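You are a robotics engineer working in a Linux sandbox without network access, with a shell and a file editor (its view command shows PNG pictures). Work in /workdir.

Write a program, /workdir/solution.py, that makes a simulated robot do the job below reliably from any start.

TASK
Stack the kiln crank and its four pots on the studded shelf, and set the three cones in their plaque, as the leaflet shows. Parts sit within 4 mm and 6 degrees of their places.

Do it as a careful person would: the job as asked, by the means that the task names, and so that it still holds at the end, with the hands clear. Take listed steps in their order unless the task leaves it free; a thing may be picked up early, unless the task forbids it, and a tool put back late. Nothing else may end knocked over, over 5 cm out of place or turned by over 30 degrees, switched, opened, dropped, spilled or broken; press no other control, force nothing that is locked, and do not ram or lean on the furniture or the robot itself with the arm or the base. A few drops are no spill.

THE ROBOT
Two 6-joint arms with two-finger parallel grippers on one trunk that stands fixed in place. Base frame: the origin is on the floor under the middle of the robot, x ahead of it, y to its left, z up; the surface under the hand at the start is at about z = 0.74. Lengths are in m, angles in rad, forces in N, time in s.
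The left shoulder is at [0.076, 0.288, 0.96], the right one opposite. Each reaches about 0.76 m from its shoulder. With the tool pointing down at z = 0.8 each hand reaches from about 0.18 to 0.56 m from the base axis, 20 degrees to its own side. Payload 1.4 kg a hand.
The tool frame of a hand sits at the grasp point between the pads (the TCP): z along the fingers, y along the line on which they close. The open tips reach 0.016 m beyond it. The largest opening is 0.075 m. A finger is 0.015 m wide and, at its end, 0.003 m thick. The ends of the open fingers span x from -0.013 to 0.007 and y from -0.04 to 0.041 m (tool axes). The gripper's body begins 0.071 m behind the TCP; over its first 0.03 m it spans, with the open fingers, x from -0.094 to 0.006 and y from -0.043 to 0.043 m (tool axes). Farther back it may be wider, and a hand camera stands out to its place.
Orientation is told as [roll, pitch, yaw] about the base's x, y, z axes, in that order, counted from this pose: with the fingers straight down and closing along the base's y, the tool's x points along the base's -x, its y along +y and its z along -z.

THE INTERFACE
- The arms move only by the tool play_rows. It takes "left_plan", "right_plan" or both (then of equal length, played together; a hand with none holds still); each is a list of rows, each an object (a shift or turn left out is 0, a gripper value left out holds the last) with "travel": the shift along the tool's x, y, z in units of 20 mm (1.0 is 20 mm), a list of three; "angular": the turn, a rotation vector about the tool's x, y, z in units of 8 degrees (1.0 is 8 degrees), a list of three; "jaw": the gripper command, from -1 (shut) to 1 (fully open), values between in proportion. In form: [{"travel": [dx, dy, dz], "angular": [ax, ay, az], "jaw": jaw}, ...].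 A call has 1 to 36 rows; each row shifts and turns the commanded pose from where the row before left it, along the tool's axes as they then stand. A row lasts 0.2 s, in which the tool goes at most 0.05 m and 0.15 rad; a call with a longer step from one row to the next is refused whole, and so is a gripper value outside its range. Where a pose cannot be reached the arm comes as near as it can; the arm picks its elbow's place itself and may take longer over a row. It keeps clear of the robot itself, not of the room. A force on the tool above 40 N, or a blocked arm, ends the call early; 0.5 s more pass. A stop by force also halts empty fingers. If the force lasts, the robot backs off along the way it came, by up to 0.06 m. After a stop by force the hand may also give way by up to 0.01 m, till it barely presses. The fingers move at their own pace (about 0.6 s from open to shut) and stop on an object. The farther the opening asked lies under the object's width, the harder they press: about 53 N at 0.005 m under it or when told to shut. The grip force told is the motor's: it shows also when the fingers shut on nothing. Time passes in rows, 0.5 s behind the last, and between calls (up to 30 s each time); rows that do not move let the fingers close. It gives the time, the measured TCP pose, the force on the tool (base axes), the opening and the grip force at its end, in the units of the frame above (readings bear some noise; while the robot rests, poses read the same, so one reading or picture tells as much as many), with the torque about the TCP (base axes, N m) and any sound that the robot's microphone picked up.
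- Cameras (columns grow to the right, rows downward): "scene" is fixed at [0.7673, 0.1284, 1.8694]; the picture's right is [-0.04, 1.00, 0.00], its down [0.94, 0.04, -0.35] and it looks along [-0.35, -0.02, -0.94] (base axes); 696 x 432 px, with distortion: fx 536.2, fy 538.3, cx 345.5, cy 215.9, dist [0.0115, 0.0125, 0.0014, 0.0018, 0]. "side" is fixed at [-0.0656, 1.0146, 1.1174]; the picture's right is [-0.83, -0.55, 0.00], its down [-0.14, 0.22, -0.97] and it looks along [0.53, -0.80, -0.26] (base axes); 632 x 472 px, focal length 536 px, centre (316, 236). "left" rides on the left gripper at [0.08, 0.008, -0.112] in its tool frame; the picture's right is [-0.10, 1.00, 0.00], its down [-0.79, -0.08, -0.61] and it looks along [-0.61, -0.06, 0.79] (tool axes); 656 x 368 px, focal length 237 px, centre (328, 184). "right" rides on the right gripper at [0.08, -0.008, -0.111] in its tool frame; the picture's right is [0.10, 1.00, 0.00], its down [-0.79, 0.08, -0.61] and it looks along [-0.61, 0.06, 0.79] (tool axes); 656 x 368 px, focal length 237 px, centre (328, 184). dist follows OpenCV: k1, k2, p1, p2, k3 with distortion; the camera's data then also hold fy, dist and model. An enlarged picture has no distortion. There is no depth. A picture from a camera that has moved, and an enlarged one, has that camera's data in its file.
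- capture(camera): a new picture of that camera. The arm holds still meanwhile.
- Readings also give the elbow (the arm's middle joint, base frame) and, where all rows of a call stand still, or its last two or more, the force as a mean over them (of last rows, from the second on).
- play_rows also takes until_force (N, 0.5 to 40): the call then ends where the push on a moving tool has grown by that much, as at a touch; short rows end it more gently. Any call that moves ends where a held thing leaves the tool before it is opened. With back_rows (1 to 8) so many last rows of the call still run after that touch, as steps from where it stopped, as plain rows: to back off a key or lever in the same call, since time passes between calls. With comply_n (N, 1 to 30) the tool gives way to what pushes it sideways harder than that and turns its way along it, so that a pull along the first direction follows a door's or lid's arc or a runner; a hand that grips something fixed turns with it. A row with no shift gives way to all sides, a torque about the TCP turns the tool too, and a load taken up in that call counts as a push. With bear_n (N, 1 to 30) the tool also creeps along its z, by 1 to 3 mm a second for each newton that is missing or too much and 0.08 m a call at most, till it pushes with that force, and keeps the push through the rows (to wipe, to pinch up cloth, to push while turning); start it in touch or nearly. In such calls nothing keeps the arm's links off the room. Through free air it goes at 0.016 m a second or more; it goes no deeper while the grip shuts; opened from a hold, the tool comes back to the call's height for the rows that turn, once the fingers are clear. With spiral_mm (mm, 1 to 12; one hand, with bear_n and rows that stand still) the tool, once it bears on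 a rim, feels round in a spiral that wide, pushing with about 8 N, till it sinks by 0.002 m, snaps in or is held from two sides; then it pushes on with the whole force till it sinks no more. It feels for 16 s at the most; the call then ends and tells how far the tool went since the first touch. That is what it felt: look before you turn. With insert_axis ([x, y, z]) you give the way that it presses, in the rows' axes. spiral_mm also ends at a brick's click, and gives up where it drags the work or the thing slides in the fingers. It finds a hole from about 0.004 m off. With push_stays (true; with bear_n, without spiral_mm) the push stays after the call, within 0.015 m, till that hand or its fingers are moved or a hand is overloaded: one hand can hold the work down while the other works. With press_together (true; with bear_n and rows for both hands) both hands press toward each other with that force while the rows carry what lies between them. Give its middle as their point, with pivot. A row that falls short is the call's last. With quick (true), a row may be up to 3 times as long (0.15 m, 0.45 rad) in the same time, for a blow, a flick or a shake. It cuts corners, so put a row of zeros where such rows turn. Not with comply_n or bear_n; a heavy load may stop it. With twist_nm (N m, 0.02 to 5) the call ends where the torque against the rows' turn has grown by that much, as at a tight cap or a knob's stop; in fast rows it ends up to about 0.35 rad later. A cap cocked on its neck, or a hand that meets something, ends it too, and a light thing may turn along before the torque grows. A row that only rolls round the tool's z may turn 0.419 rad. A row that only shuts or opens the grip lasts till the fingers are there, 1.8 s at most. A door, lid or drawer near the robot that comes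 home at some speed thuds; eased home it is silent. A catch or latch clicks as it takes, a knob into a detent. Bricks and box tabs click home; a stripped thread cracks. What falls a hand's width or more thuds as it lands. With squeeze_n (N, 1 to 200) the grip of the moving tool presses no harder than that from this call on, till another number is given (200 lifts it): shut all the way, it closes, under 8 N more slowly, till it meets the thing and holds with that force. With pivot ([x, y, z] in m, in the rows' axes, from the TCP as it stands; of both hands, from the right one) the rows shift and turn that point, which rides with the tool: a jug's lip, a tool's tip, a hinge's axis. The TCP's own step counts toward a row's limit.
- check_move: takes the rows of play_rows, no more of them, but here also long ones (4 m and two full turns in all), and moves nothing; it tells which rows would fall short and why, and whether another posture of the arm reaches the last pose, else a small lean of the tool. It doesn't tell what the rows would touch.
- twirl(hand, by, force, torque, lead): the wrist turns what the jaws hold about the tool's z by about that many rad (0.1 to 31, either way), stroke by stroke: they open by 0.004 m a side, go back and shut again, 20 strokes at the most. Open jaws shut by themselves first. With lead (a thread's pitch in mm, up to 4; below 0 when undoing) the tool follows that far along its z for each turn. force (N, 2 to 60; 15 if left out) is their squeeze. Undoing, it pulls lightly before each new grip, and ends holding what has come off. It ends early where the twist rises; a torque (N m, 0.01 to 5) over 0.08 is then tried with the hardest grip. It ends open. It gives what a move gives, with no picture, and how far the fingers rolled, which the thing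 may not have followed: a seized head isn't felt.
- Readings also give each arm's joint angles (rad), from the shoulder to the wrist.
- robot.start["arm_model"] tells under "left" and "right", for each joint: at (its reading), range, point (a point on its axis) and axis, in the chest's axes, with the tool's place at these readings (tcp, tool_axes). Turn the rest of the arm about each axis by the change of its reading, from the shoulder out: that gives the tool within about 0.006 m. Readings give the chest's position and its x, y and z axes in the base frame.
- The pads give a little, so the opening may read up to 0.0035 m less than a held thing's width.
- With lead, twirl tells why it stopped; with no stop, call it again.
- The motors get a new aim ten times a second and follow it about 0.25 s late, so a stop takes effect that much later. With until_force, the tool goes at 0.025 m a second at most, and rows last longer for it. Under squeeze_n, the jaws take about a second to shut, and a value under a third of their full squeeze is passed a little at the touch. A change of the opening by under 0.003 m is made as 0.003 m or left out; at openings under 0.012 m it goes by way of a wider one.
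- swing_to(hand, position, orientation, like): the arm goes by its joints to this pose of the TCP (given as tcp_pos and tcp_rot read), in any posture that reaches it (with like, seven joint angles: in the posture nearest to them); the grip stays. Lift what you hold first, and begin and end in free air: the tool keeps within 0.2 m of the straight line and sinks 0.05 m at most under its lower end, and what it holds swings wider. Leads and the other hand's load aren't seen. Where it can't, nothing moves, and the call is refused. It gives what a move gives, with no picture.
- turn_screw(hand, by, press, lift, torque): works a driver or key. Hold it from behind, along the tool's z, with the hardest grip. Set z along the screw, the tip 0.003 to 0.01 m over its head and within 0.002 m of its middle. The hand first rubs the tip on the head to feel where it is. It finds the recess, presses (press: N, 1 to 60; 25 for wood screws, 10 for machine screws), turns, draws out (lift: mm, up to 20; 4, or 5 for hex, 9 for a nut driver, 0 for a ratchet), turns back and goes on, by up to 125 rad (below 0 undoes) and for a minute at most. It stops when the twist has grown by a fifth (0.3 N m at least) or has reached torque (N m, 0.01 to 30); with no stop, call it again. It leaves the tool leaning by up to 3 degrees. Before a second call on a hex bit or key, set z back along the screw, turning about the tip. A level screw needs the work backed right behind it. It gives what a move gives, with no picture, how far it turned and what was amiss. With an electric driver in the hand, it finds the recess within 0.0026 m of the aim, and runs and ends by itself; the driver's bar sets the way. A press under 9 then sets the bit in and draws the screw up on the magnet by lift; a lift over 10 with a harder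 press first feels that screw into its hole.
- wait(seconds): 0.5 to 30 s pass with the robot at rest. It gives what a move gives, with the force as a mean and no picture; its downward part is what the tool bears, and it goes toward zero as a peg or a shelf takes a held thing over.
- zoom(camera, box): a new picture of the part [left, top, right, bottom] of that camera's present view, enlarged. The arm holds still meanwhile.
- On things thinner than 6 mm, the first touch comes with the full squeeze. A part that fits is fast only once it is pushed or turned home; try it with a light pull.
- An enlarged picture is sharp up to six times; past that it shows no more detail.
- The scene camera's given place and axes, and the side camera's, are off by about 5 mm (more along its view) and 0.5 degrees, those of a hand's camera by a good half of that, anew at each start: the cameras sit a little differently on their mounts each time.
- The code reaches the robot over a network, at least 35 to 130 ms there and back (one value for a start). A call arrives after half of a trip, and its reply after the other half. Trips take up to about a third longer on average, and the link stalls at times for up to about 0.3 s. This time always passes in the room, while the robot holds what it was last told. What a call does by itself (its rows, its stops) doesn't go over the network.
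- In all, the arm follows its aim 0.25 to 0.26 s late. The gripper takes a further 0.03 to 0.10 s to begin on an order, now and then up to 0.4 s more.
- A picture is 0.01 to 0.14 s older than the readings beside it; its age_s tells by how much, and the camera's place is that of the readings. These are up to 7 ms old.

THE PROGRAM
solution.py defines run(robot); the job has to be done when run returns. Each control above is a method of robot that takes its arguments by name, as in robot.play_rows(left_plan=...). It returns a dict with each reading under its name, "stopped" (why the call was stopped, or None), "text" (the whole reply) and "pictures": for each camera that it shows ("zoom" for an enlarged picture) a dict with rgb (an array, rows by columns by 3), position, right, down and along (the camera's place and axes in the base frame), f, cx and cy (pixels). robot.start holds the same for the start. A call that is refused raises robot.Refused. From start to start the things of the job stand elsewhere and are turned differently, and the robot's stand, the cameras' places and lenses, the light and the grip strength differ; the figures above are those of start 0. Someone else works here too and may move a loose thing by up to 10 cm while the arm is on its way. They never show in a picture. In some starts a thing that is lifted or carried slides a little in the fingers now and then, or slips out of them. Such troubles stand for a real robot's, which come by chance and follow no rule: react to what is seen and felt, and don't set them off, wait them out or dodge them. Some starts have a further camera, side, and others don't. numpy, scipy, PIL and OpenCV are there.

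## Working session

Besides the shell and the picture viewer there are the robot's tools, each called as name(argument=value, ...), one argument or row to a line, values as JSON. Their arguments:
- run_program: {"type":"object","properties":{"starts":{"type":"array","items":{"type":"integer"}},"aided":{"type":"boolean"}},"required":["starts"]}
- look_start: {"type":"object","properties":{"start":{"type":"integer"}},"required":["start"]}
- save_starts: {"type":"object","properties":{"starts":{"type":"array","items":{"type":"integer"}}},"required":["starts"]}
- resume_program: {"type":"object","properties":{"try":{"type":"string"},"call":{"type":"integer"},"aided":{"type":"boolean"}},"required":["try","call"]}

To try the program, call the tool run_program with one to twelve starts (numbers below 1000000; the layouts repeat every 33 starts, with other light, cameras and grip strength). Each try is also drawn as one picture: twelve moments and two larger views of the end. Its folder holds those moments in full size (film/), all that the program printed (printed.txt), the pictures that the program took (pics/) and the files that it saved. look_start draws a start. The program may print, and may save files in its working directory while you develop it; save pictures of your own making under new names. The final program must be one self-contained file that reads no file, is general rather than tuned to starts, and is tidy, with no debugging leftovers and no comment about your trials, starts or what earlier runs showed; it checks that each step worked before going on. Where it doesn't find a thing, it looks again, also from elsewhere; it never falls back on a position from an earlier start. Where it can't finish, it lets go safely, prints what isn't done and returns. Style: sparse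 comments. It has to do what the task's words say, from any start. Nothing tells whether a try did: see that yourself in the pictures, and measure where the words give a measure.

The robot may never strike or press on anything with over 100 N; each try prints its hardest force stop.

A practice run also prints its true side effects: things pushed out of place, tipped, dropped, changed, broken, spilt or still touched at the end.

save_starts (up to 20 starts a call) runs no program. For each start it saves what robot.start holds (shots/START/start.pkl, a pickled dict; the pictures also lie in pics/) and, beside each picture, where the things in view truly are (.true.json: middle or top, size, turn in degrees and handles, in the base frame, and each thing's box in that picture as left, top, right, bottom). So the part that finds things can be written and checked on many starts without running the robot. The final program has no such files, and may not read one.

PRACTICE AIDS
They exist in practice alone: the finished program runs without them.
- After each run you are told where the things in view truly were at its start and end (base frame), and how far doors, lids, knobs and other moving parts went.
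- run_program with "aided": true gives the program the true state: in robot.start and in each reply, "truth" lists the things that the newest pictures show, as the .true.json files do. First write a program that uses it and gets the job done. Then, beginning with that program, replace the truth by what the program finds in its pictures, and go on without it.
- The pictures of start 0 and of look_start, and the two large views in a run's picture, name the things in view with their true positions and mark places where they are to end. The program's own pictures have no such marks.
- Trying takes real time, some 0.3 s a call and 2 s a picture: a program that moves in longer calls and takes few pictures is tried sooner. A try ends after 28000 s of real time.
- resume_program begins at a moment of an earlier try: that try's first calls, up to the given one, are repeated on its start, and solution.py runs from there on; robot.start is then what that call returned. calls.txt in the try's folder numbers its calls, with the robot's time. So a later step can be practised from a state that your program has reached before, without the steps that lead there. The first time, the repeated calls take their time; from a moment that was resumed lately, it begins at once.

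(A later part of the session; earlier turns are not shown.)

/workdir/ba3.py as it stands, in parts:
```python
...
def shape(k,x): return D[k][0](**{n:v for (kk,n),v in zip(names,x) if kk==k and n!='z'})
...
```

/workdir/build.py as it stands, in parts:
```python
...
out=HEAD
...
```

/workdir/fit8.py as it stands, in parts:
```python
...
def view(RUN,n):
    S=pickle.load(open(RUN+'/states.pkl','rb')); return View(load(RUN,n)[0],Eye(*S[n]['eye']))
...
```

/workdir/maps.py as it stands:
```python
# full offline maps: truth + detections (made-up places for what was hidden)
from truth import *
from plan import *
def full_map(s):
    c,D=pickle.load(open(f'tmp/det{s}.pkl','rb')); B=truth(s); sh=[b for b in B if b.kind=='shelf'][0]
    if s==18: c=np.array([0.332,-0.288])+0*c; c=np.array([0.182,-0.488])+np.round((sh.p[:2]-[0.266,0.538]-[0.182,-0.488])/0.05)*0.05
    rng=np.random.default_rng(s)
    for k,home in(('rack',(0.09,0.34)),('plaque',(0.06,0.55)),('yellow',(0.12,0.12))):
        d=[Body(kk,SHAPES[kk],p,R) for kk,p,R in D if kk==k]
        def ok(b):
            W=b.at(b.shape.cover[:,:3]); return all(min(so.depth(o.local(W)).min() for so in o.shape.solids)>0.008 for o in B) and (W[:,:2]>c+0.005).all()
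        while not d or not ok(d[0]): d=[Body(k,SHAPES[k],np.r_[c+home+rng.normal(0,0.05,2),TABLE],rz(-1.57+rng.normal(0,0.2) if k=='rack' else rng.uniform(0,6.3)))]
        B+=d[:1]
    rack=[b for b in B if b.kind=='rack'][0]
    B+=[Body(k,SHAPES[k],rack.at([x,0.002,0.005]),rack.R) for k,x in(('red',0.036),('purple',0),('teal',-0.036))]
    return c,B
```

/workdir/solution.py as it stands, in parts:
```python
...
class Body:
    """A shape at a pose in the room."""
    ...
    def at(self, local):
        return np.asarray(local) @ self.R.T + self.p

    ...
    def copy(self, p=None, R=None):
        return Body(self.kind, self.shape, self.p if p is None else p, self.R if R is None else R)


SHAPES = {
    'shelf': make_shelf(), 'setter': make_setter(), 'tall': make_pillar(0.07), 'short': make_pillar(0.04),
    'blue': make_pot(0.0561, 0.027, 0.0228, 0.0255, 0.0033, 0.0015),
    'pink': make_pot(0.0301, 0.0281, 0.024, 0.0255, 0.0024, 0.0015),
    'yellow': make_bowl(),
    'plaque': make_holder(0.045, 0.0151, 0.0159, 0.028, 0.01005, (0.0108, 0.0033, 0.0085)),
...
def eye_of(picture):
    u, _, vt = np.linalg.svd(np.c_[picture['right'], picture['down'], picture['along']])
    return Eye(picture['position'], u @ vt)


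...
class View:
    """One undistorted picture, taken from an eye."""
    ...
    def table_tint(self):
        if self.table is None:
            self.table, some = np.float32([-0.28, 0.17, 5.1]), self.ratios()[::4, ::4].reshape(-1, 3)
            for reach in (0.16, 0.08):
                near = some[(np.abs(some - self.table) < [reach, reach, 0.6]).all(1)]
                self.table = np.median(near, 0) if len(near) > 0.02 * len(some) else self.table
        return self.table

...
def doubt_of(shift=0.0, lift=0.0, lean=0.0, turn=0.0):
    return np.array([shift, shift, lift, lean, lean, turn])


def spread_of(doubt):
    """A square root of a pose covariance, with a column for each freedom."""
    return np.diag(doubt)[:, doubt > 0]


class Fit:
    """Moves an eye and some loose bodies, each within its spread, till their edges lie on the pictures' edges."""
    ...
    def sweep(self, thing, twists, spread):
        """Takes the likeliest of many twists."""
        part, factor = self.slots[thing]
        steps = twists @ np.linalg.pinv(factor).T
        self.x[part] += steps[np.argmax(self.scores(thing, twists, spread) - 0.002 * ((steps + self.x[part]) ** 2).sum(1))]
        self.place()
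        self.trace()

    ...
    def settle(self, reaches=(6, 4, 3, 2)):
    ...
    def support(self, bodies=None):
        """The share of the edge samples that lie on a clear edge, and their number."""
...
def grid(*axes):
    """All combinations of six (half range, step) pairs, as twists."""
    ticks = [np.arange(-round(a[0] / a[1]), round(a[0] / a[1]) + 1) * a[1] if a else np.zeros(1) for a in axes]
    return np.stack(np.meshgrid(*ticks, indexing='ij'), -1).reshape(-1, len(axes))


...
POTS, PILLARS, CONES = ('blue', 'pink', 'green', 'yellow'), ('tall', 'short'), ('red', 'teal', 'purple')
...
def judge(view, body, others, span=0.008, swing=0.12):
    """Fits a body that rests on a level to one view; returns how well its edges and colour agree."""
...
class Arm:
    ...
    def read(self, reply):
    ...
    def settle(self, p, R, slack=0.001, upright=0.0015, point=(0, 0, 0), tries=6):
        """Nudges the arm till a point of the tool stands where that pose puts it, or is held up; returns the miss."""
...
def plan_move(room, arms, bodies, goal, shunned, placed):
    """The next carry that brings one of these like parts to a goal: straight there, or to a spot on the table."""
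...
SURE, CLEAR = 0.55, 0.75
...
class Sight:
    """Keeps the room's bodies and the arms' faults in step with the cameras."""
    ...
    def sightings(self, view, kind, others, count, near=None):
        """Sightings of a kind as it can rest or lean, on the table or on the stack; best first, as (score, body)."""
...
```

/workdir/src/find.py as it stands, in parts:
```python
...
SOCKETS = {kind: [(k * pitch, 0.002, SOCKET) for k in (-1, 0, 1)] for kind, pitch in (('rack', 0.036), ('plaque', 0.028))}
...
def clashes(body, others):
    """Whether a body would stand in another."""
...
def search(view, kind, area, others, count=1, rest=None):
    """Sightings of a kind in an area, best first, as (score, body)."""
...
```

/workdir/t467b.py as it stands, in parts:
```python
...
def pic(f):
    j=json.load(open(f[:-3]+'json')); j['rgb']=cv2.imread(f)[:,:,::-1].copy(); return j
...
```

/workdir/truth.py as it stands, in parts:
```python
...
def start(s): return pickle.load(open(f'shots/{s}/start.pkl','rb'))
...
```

```bash
cd /workdir && grep -n "^def clashes" -A16 solution.py; grep -n "^def apart" -A12 solution.py; grep -n "^def search" -A32 solution.py; grep -n "^def judge" -A16 solution.py; grep -n "clashes(\|apart(" solution.py; grep -n "def make_shelf" -A22 solution.py; grep -n "def make_holder\|def make_plaque" -A22 solution.py; grep -n "^class Shape" -A40 solution.py; grep -n "^class Solid" -A25 solution.py; grep -ln "def clashes" src/*.py; grep -ln "def advance" src/*.py
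```

```text
932:def clashes(body, others):
933-    """Whether a body would stand in another."""
934-    def enters(one, other):
935-        pts = other.local(one.at(np.vstack([PROBES[one.kind]] + [0.005 * UP] * (one.kind in POTS))))
936-        return min(s.depth(pts).min() for s in other.shape.solids) < -0.002
937-
938-    return any(enters(body, b) or enters(b, body) or math.dist(body.p, b.p) < 0.005 for b in others if b.kind in PROBES)
939-
940-
941-def barrel(kind):
942-    """A round part's length without its peg."""
943-    return SHAPES[kind].height - PEG * (kind in PILLARS)
944-
945-
946-def right_end_up(view, pot, others):
947-    """A fallen pot as it is or end for end, whichever explains more of the picture's edges."""
948-    def evidence(body):
904:def apart(view, body, others):
905-    """Whether a body is seen elsewhere than the known parts that could be taken for it."""
906-    ray = unit(middle_of(body) - view.eye.p)
907-    alike = [b for b in others if b.kind in TINTS and b.kind != 'shelf' and (b.kind in CONES) == (body.kind in CONES)]
908-    return all(np.linalg.norm(np.cross(middle_of(b) - view.eye.p, ray)) > 0.018 for b in alike)
909-
910-
911-def tip_up(view, lead, level, others):
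912-    """The best fit of a part that is seen where a lead is, but slants up from a level; as (score, body)."""
913-    shape, half, ray = lead.shape, lead.shape.height / 2 * UP, middle_of(lead) - view.eye.p
914-    pixel, flat = np.linalg.norm(ray) / view.f, lead.kind in ('setter', 'plaque')
915-    size = np.linalg.norm(shape.corners - half, axis=1).max()
916-    part = view.around(middle_of(lead) + grid(*[(size, size)] * 3), 0.012 / pixel)
956:def search(view, kind, area, others, count=1, rest=None):
957-    """Sightings of a kind in an area, best first, as (score, body)."""
958-    rest = rest or Body(kind, SHAPES[kind], TABLE * UP)
959-    found = []
960-    for body in proposals(view, kind, area, rest, 2 * count + 4):
961-        if clashes(body, others):
962-            continue
963-        options = [body]
964-        if kind in ('shelf', 'rack', 'plaque') or rest.R[2, 2] < 0.9:
965-            middle = body.at((0, -0.0222 * (kind == 'shelf'), body.shape.height / 2))
966-            for a in (1, 2, 3) if kind == 'shelf' else (2,):
967-                turn = rz(a * math.pi / 2)
968-                options.append(body.copy(middle + turn @ (body.p - middle), turn @ body.R))
969-        if kind in PILLARS and rest.R[2, 2] < 0.9:
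970-            options += [b.copy(b.at(barrel(kind) * UP), rz(math.pi) @ b.R) for b in options]
971-        span = 0.018 if kind == 'shelf' else 0.008
972-        found.append(max(((judge(view, b, others, span), b) for b in options), key=lambda f: f[0]))
973-    kept = []
974-    for score, body in sorted(found, key=lambda f: -f[0]):
975-        if not clashes(body, others + [b for _, b in kept]):
976-            kept.append((score, body))
977-    return kept
978-
979-
980-# The arms
981-
982-OPEN, EMPTY = 0.075, 0.003
983-BLOCKS = {
984-    'zero': ([0] * 6, [0.025, 0.02, 0.02, 0.03, 0.03, 0.04]),
985-    'base': ([0] * 5, [0.015, 0.015, 0.008, 0.015, 0.015]),
986-    'mount': ([0] * 6, [0.003] * 3 + [0.005] * 3),
987-    'sag': ([0.0007, 0.0006, 0.0045, 0.01], [0.0006, 0.0006, 0.003, 0.005]),
988-    'lash': ([0.0018, 0.0006, 0.0004, 0.0004, 0.0004, 0.0005], [0.0008] + [0.0003] * 5),
878:def judge(view, body, others, span=0.008, swing=0.12):
879-    """Fits a body that rests on a level to one view; returns how well its edges and colour agree."""
880-    pixel = np.linalg.norm(body.p - view.eye.p) / view.f
881-    view = view.around(body.at(body.shape.corners), 12 + 1.5 * span / pixel)
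882-    if view is None:
883-        return 0.0
884-    doubt = standing_doubt(body, 0.01, 0.05 + swing)
885-    gap = max(2.0, 0.002 / pixel, 0.04 * body.shape.radius / pixel)
886-    fit = Fit([view], [body], {body: spread_of(doubt)}, spread_of(doubt_of()), others, gap=gap)
887-    if not fit.traces:
888-        return 0.0
889-    step = max(0.0015, pixel)
890-    turn = (swing, min(0.12, step / body.shape.radius)) if doubt[5] else 0
891-    fit.sweep(body, grid((span, step), (span, step), 0, 0, 0, turn), min(step / pixel, 6))
892-    share, count = fit.settle((5, 3, 2)).support()
893-    tint = np.sort(likeness(view, body.kind, body.at(PROBES[body.kind])))
894-    rim = body.at(body.shape.contours(body.local(view.eye.p))[:, :3])
904:def apart(view, body, others):
932:def clashes(body, others):
961:        if clashes(body, others):
975:        if not clashes(body, others + [b for _, b in kept]):
1822:                leads = [b for b in leads if apart(view, b, others)][:count + 1]
1824:                          if apart(view, b, others) and room.bears(b)]
1832:            likely = [b.copy() for b in guesses if b.kind == kind and self.room.bears(b) and not clashes(b, others)]
1837:                if score > SURE - 0.1 and kind in self.missing() and not clashes(lead, others):
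282:def make_shelf(hx=0.0999, hy=0.113, shift=-0.0228, top=0.016, circle=0.0314, ring=RING, place=-0.1025, px=0.0496, py=0.0183,
283-               r=0.0055, tip=0.003, z1=0.0037, z2=0.008):
284-    s = Shape()
285-    s.slab(hx, hy, top, 0.008, (0, shift))
286-    s.arc((0, 0), top, circle, ink=0.001)
287-    s.outline(oblong(px, py, (0, place)), top, ink=0.001, trim=0.002)
288-    for at in STUDS:
289-        s.peg(at * ring / RING, top, top + z1, top + z2, r, tip)
290-    return s.done()
291-
292-
293-def make_pillar(body, r=0.0124, peg=0.0055, tip=0.003, z1=0.016, z2=PEG):
294-    s = Shape()
295-    s.turned((0, 0), 0, body, r, r)
296-    s.arc((0, 0), 0, r)
297-    s.arc((0, 0), 0, 0.0067)
298-    s.arc((0, 0), body, r)
299-    s.peg((0, 0), body, body + z1, body + z2, peg, tip)
300-    return s.done()
301-
302-
303-def make_pot(height, r, inner, foot, heel, crest):
304-    s = Shape()
340:def make_holder(hx, hy, top, pitch, socket, label=None, shift=0.002, rim=0.0024, dip=0.0012, corner=0.004):
341-    s = Shape()
342-    s.slab(hx, hy, top, corner, dip=dip)
343-    for x in (-pitch, 0, pitch):
344-        low, high = (lifted(polygon(r, 3, -math.pi / 2, (x, shift)), z)
345-                     for r, z in ((socket, top - dip), (socket + rim, top)))
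346-        bevels = Solid(np.vstack([low, high])).planes
347-        bevels = bevels[np.abs(bevels[:, 2]) < 0.99]
348-        for k in range(3):
349-            s.ridge(low[k - 1], low[k], bevels, lambda facing: facing[0] < -0.15)
350-            s.ridge(high[k - 1], high[k], bevels, lambda facing: facing[0] >= -0.15)
351-        if label:
352-            corners = np.insert(oblong(*label[:2], (x, label[2])), 1, -hy - 0.0003, axis=1)
353-            for k in range(4):
354-                s.line(corners[k - 1], corners[k], trim=0.0005)
355-    return s.done()
356-
357-
358-def make_cone(height=0.06, foot=0.00866, tip=0.00375):
359-    s = Shape()
360-    low, high = polygon(foot, 3, -math.pi / 2), polygon(tip, 3, -math.pi / 2)
361-    s.prism(low, 0, height, high)
362-    s.outline(low, 0)
196:class Shape:
197-    """Edges, turned walls and convex solids of a part, in its own frame (origin under its middle)."""
198-
199-    def __init__(self):
200-        self.rows, self.ridges, self.rims, self.walls, self.balls, self.solids = [], [], [], [], [], []
201-
202-    def line(self, a, b, ink=0.0, trim=0.0):
203-        a, b = np.asarray(a, float), np.asarray(b, float)
204-        length, d = np.linalg.norm(b - a), unit(b - a)
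205-        s = np.arange(trim + STEP / 2, length - trim, STEP)[:, None]
206-        self.rows.append(np.c_[a + s * d, np.tile(d, (len(s), 1)), np.full(len(s), ink)])
207-
208-    def ridge(self, a, b, planes, shows):
209-        """An edge that shows only where the faces beside it are turned to the eye in a certain way."""
210-        self.line(a, b, trim=0.0005)
211-        self.ridges.append((self.rows.pop(), planes[np.abs(planes @ np.r_[(a + b) / 2, 1]) < 1e-6], shows))
212-
213-    def outline(self, xy, z, ink=0.0, trim=0.001):
214-        pts = lifted(xy, z)
215-        for a, b in zip(pts, np.roll(pts, -1, 0)):
216-            self.line(a, b, ink, trim)
217-
218-    def arc(self, *args, **options):
219-        self.rows.append(arc_rows(*args, **options))
220-
221-    def prism(self, xy, z0, z1, top=None):
222-        self.solids.append(Solid(np.vstack([lifted(xy, z0), lifted(xy if top is None else top, z1)])))
223-
224-    def turned(self, at, z0, z1, r0, r1):
225-        self.walls.append((at[0], at[1], z0, z1, r0, r1))
226-        self.prism(polygon(r0, 14, 0, at), z0, z1, polygon(r1, 14, 0, at))
227-
228-    def slab(self, hx, hy, height, corner, at=(0.0, 0.0), dip=0.0):
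229-        inner = oblong(hx - corner, hy - corner, at)
230-        for z in (0.0, height):
231-            self.outline(oblong(hx, hy, at), z, trim=corner)
232-        for k, c in enumerate(inner):
233-            self.arc(c, height, corner, k * math.pi / 2, (k + 1) * math.pi / 2)
234-            self.walls.append((*c, 0.002, height - 0.002, corner, corner))
235-        self.prism(np.vstack([polygon(corner, 8, 0, c) for c in inner]), 0, height - dip)
236-
166:class Solid:
167-    """The convex hull of some points, as planes."""
168-
169-    def __init__(self, corners):
170-        self.corners = np.asarray(corners, float)
171-        planes = ConvexHull(self.corners).equations
172-        self.planes = planes[np.unique(planes.round(5), axis=0, return_index=True)[1]]
173-        self.middle = (self.corners.min(0) + self.corners.max(0)) / 2
174-        self.radius = np.linalg.norm(self.corners - self.middle, axis=1).max()
175-
176-    def depth(self, pts):
177-        """Distance outside (a lower bound near corners), negative inside."""
178-        return (self.planes[:, :3] @ pts.T + self.planes[:, 3:]).max(0)
179-
180-    def hides(self, eye, pts, grow):
181-        """Which sight lines from eye to pts pass through the solid."""
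182-        ray = pts - eye
183-        length = np.linalg.norm(ray, axis=1)
184-        along = np.clip(ray @ (self.middle - eye) / length ** 2, 0, 1)
185-        near = np.linalg.norm(eye + along[:, None] * ray - self.middle, axis=1) < self.radius + 0.005
186-        if near.any():
187-            start = self.planes[:, :3] @ eye + self.planes[:, 3] - grow
188-            rate = ray[near] @ self.planes[:, :3].T
189-            t = -start / np.where(np.abs(rate) < 1e-12, 1e-12, rate)
190-            enter = np.maximum(np.where(rate < 0, t, -1e9).max(1), 0)
191-            leave = np.minimum(np.where(rate >= 0, t, 1e9).min(1), 1)
src/find.py
src/job.py
```

```bash
cd /workdir && mkdir -p bak/ctx16_before && cp -r src solution.py bak/ctx16_before/ && sed -i 's/\[0.005 \* UP\] \* (one.kind in POTS))/[0.005 * UP] * (one.kind in (*POTS, *SOCKETS)))/' src/find.py && python build.py | tail -5; diff bak/ctx15b/solution.py solution.py; grep -n "^SOCKETS" -A2 solution.py; grep -n "^PROBES" -A12 solution.py; (timeout 100 python t467b.py); 
cat > t467c.py <<'E'
# old against new overlap test on the saved start pictures, and on legal poses
import sys,pickle,math,numpy as np,importlib.util
def load(n,f):
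    sp=importlib.util.spec_from_file_location(n,f); m=importlib.util.module_from_spec(sp); sp.loader.exec_module(m); return m
O,N=load('o','bak/ctx15b/solution.py'),load('n','solution.py')
from maps import full_map
for s in map(int,sys.argv[1:]):
    st=pickle.load(open(f'shots/{s}/start.pkl','rb')); c,B=full_map(s); out=[]; flags=[]
    for M in (O,N):
        P=st['pictures']['scene']; view=M.View(P,M.eye_of(P)); area=np.c_[c,c+M.BENCH]
        bs=[M.Body(b.kind,M.SHAPES[b.kind],b.p,b.R) for b in B]; r=[]
        for kind in ('rack','plaque'):
            others=[b for b in bs if b.kind not in ('rack','plaque',*M.CONES)]
            f=M.search(view,kind,area,others,1)[:1]
            r.append((round(float(f[0][0]),2),*f[0][1].p[:2].round(3).tolist()) if f and f[0][0]>M.SURE else None)
        out.append(r)
        sh=next(b for b in bs if b.kind=='shelf'); pl=M.Body('plaque',M.SHAPES['plaque'],sh.at(M.PLAQUE_AT),sh.R)
        cones=[M.Body(k,M.SHAPES[k],pl.at(at),pl.R) for k,at in zip(M.CONES,M.SOCKETS['plaque'])]
        flags.append([M.clashes(b,[o for o in bs if o is not b]) for b in bs]+[M.clashes(pl,[sh])]+[M.clashes(k,[pl,sh]) for k in cones])
    print(s,'same' if out[0]==out[1] else 'DIFF %s'%out,'found',[x is not None for x in out[1]],'legal poses same' if flags[0]==flags[1] else 'FLAGS DIFF',flush=True)
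E
nproc; for g in "0 1 2 3 4 5 6 7 8" "9 10 11 12 13 14 15 16" "17 18 19 20 21 22 23 24" "25 26 27 28 29 30 31 32"; do (OMP_NUM_THREADS=1 timeout 170 python t467c.py $g > "tmp/c_${g%% *}.txt" 2>&1 &) ; done; sleep 1; while pgrep -f t467c.py >/dev/null; do sleep 2; done; cat tmp/c_*.txt
```

```text
dups set()
unused ['run']
long lines 0 lines 2521
935c935
<         pts = other.local(one.at(np.vstack([PROBES[one.kind]] + [0.005 * UP] * (one.kind in POTS))))
---
>         pts = other.local(one.at(np.vstack([PROBES[one.kind]] + [0.005 * UP] * (one.kind in (*POTS, *SOCKETS)))))
798:SOCKETS = {kind: [(k * pitch, 0.002, SOCKET) for k in (-1, 0, 1)] for kind, pitch in (('rack', 0.036), ('plaque', 0.028))}
799-POTS, PILLARS, CONES = ('blue', 'pink', 'green', 'yellow'), ('tall', 'short'), ('red', 'teal', 'purple')
800-PERIODS = {'shelf': 2 * math.pi, 'rack': 2 * math.pi, 'plaque': 2 * math.pi, 'setter': 2 * math.pi / 3,
802:PROBES = {
803-    'shelf': lifted(np.vstack([[0, 0], oblong(0.09, 0.103, (0, -0.022)), polygon(0.09, 8, 0, (0, -0.022))]), 0.016),
804-    'setter': lifted(np.vstack([[0, 0]] + [polygon(r, 3, THIRDS[0]) for r in (0.04, 0.058, 0.083)]
805-                               + [polygon(0.022, 3, -THIRDS[0])]), PLATE),
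806-    'plaque': lifted(np.vstack([oblong(0.014, 0.009), oblong(0.04, 0.01)]), 0.0159),
807-    'rack': lifted(np.vstack([oblong(0.018, 0.015), oblong(0.05, 0.015), oblong(0.05, 0.005)]), 0.0158),
808-    'blue': np.vstack([lifted(polygon(0.0248, 7, 100 * z), z) for z in (0.056, 0.052)]),
809-    **dict.fromkeys(('pink', 'green'), np.vstack([lifted(polygon(0.0258, 7, 75 * z), z) for z in (0.024, 0.018)])),
810-    'yellow': lifted(polygon(0.025, 12), 0.032),
811-    'tall': np.vstack([lifted(polygon(0.008, 3, 20 * z), z) for z in (0.008, 0.035, 0.066)] + [[0, 0, 0.085]]),
812-    'short': np.vstack([lifted(polygon(0.008, 3, 30 * z), z) for z in (0.008, 0.022, 0.036)] + [[0, 0, 0.055]]),
813-    **dict.fromkeys(CONES, np.outer([0.02, 0.028, 0.036, 0.044, 0.052], UP)),
814-}
shelf [0.4541 0.2089 0.74  ] -85.0 corner [ 0.186 -0.338]
674 fit (np.float32(0.75264484), 786)
  0.46 [0.3623 0.2859 0.756 ] yaw -175 lean 0.00 [44, 3] 3.1
  0.43 [0.4275 0.1739 0.838 ] yaw 154 lean 0.00 [8, 0] 11.4
  0.41 [0.345  0.2365 0.7644] yaw 179 lean 0.52 [21, 0] 3.6
  0.40 [0.4332 0.1787 0.756 ] yaw -38 lean 0.00 [0, 0] None
670 fit (np.float32(0.6937129), 469)
  0.46 [0.3662 0.286  0.756 ] yaw -175 lean 0.00 [45, 2] 3.3
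  0.38 [0.3424 0.2361 0.7637] yaw 174 lean 0.57 [17, 0] 3.3
  0.34 [0.4363 0.1709 0.756 ] yaw 155 lean 0.00 [0, 0] None
  0.33 [0.374  0.2232 0.7717] yaw -76 lean 0.63 [54, 31] None
663 fit (np.float32(0.795144), 1109)
  0.46 [0.3796 0.2003 0.7722] yaw -80 lean 0.57 [118, 64] None
  0.40 [0.348  0.2368 0.7634] yaw 178 lean 0.48 [27, 0] 1.9
  0.40 [0.3405 0.2404 0.7769] yaw 177 lean 0.48 [30, 0] 1.7
  0.39 [0.4388 0.1679 0.89  ] yaw -36 lean 0.00 [0, 0] None
2
0 same found [True, True] legal poses same
1 same found [False, True] legal poses same
2 same found [True, True] legal poses same
3 same found [True, True] legal poses same
4 same found [True, True] legal poses same
5 same found [True, True] legal poses same
6 same found [True, True] legal poses same
7 same found [False, True] legal poses same
8 same found [True, True] legal poses same
17 same found [True, True] legal poses same
18 same found [False, False] legal poses same
19 same found [True, True] legal poses same
20 same found [True, True] legal poses same
21 same found [True, True] legal poses same
22 same found [True, True] legal poses same
23 same found [False, True] legal poses same
24 same found [True, True] legal poses same
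25 same found [False, False] legal poses same
26 same found [True, False] legal poses same
27 same found [True, True] legal poses same
28 same found [True, True] legal poses same
29 same found [True, False] legal poses same
30 same found [True, True] legal poses same
31 same found [True, True] legal poses same
32 same found [True, True] legal poses same
9 same found [False, True] legal poses same
10 same found [True, True] legal poses same
11 same found [True, True] legal poses same
12 same found [False, True] legal poses same
13 same found [True, True] legal poses same
14 same found [True, True] legal poses same
15 same found [False, True] legal poses same
16 same found [False, True] legal poses same
```

```bash
cd /workdir && cat > t467d.py <<'E'
exec(open('t467b.py').read().split('for n in (674')[0])
P=pic('runs/049_start467/pics/674_left.png'); eye=eye_of(P); view=View(P,eye)
fit=Fit([view],[sh]+done,{},spread_of(doubt_of(0.01,0.01,0.06,0.06)))
fit.sweep(eye, grid(0, 0, 0, *[(0.12, 0.02)] * 3), 6); fit.sweep(eye, grid(*[(0.024, 0.012)] * 2, (0.012, 0.012), *[(0.04, 0.02)] * 3), 5); fit.sweep(eye, grid(*[(0.006, 0.006)] * 3, *[(0.03, 0.01)] * 3), 3); fit.settle((6,5,4,3,2))
S=Sight.__new__(Sight); S.room=room; S.arms=arms; others=[o for o in B if o is not b]
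close=View(pic('runs/049_start467/pics/675_zoom.png'),eye,view.table_tint())
for score,lead in S.sightings(view,'plaque',others,1)[:3]:
    if score>SURE-0.1:
        r=[(judge(close,lead,others,0.003),lead)]+S.sightings(close,'plaque',others,1,lead.p)
        print('lead %.2f'%score,'close-up',[(round(float(s),2),l.p.round(3).tolist()) for s,l in r[:3]],'SURE',SURE)
P=pic('runs/049_start467/pics/000_scene.png'); im=cv2.imread('runs/049_start467/film/11_1022s.png'); print(im.shape,P['rgb'].shape)
P['rgb']=cv2.resize(im,P['rgb'].shape[1::-1])[:,:,::-1].copy(); eye=eye_of(P); view=View(P,eye)
fit=Fit([view],[sh]+done,{},spread_of(doubt_of(0.006,0.012,0.01,0.01))); fit.sweep(eye,grid(*[(0.03,0.003)]*2,0,0,0,0),4); fit.settle((6,5,4,3,2)); print('scene fit',fit.support())
for score,l in S.sightings(view,'plaque',[o for o in others if o.kind not in ('rack',*CONES)],1)[:3]:
    b.p,b.R=l.p,l.R; m=plan_move(room,arms,[b],goal,[],[]); print('  %.2f'%score,l.p.round(3),'yaw %.0f'%math.degrees(l.yaw),m and (round(m.cost,1),m.goal is goal))
E
timeout 120 python t467d.py; python -c "
import ast,importlib.util
sp=importlib.util.spec_from_file_location('s','solution.py'); m=importlib.util.module_from_spec(sp); sp.loader.exec_module(m); print(callable(m.run))"; grep -n "open(\|pickle\|truth" solution.py
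```

```text
shelf [0.4541 0.2089 0.74  ] -85.0 corner [ 0.186 -0.338]
lead 0.46 close-up [(0.42, [0.365, 0.288, 0.756]), (0.48, [0.407, 0.291, 0.76]), (0.47, [0.4, 0.29, 0.756])] SURE 0.55
(400, 640, 3) (432, 696, 3)
scene fit (np.float32(0.73162097), 497)
  0.78 [0.218 0.198 0.74 ] yaw 124 (np.float64(0.6), False)
  0.56 [0.497 0.127 0.756] yaw 5 (np.float64(22.1), True)
  0.28 [0.373 0.236 0.756] yaw -177 (np.float64(3.3), False)
True
```

```bash
cd /workdir && mkdir -p bak/ctx16 && cp -r src solution.py bak/ctx16/ && diff bak/ctx15b/solution.py solution.py | grep -c '^>'
```

```text
1
```

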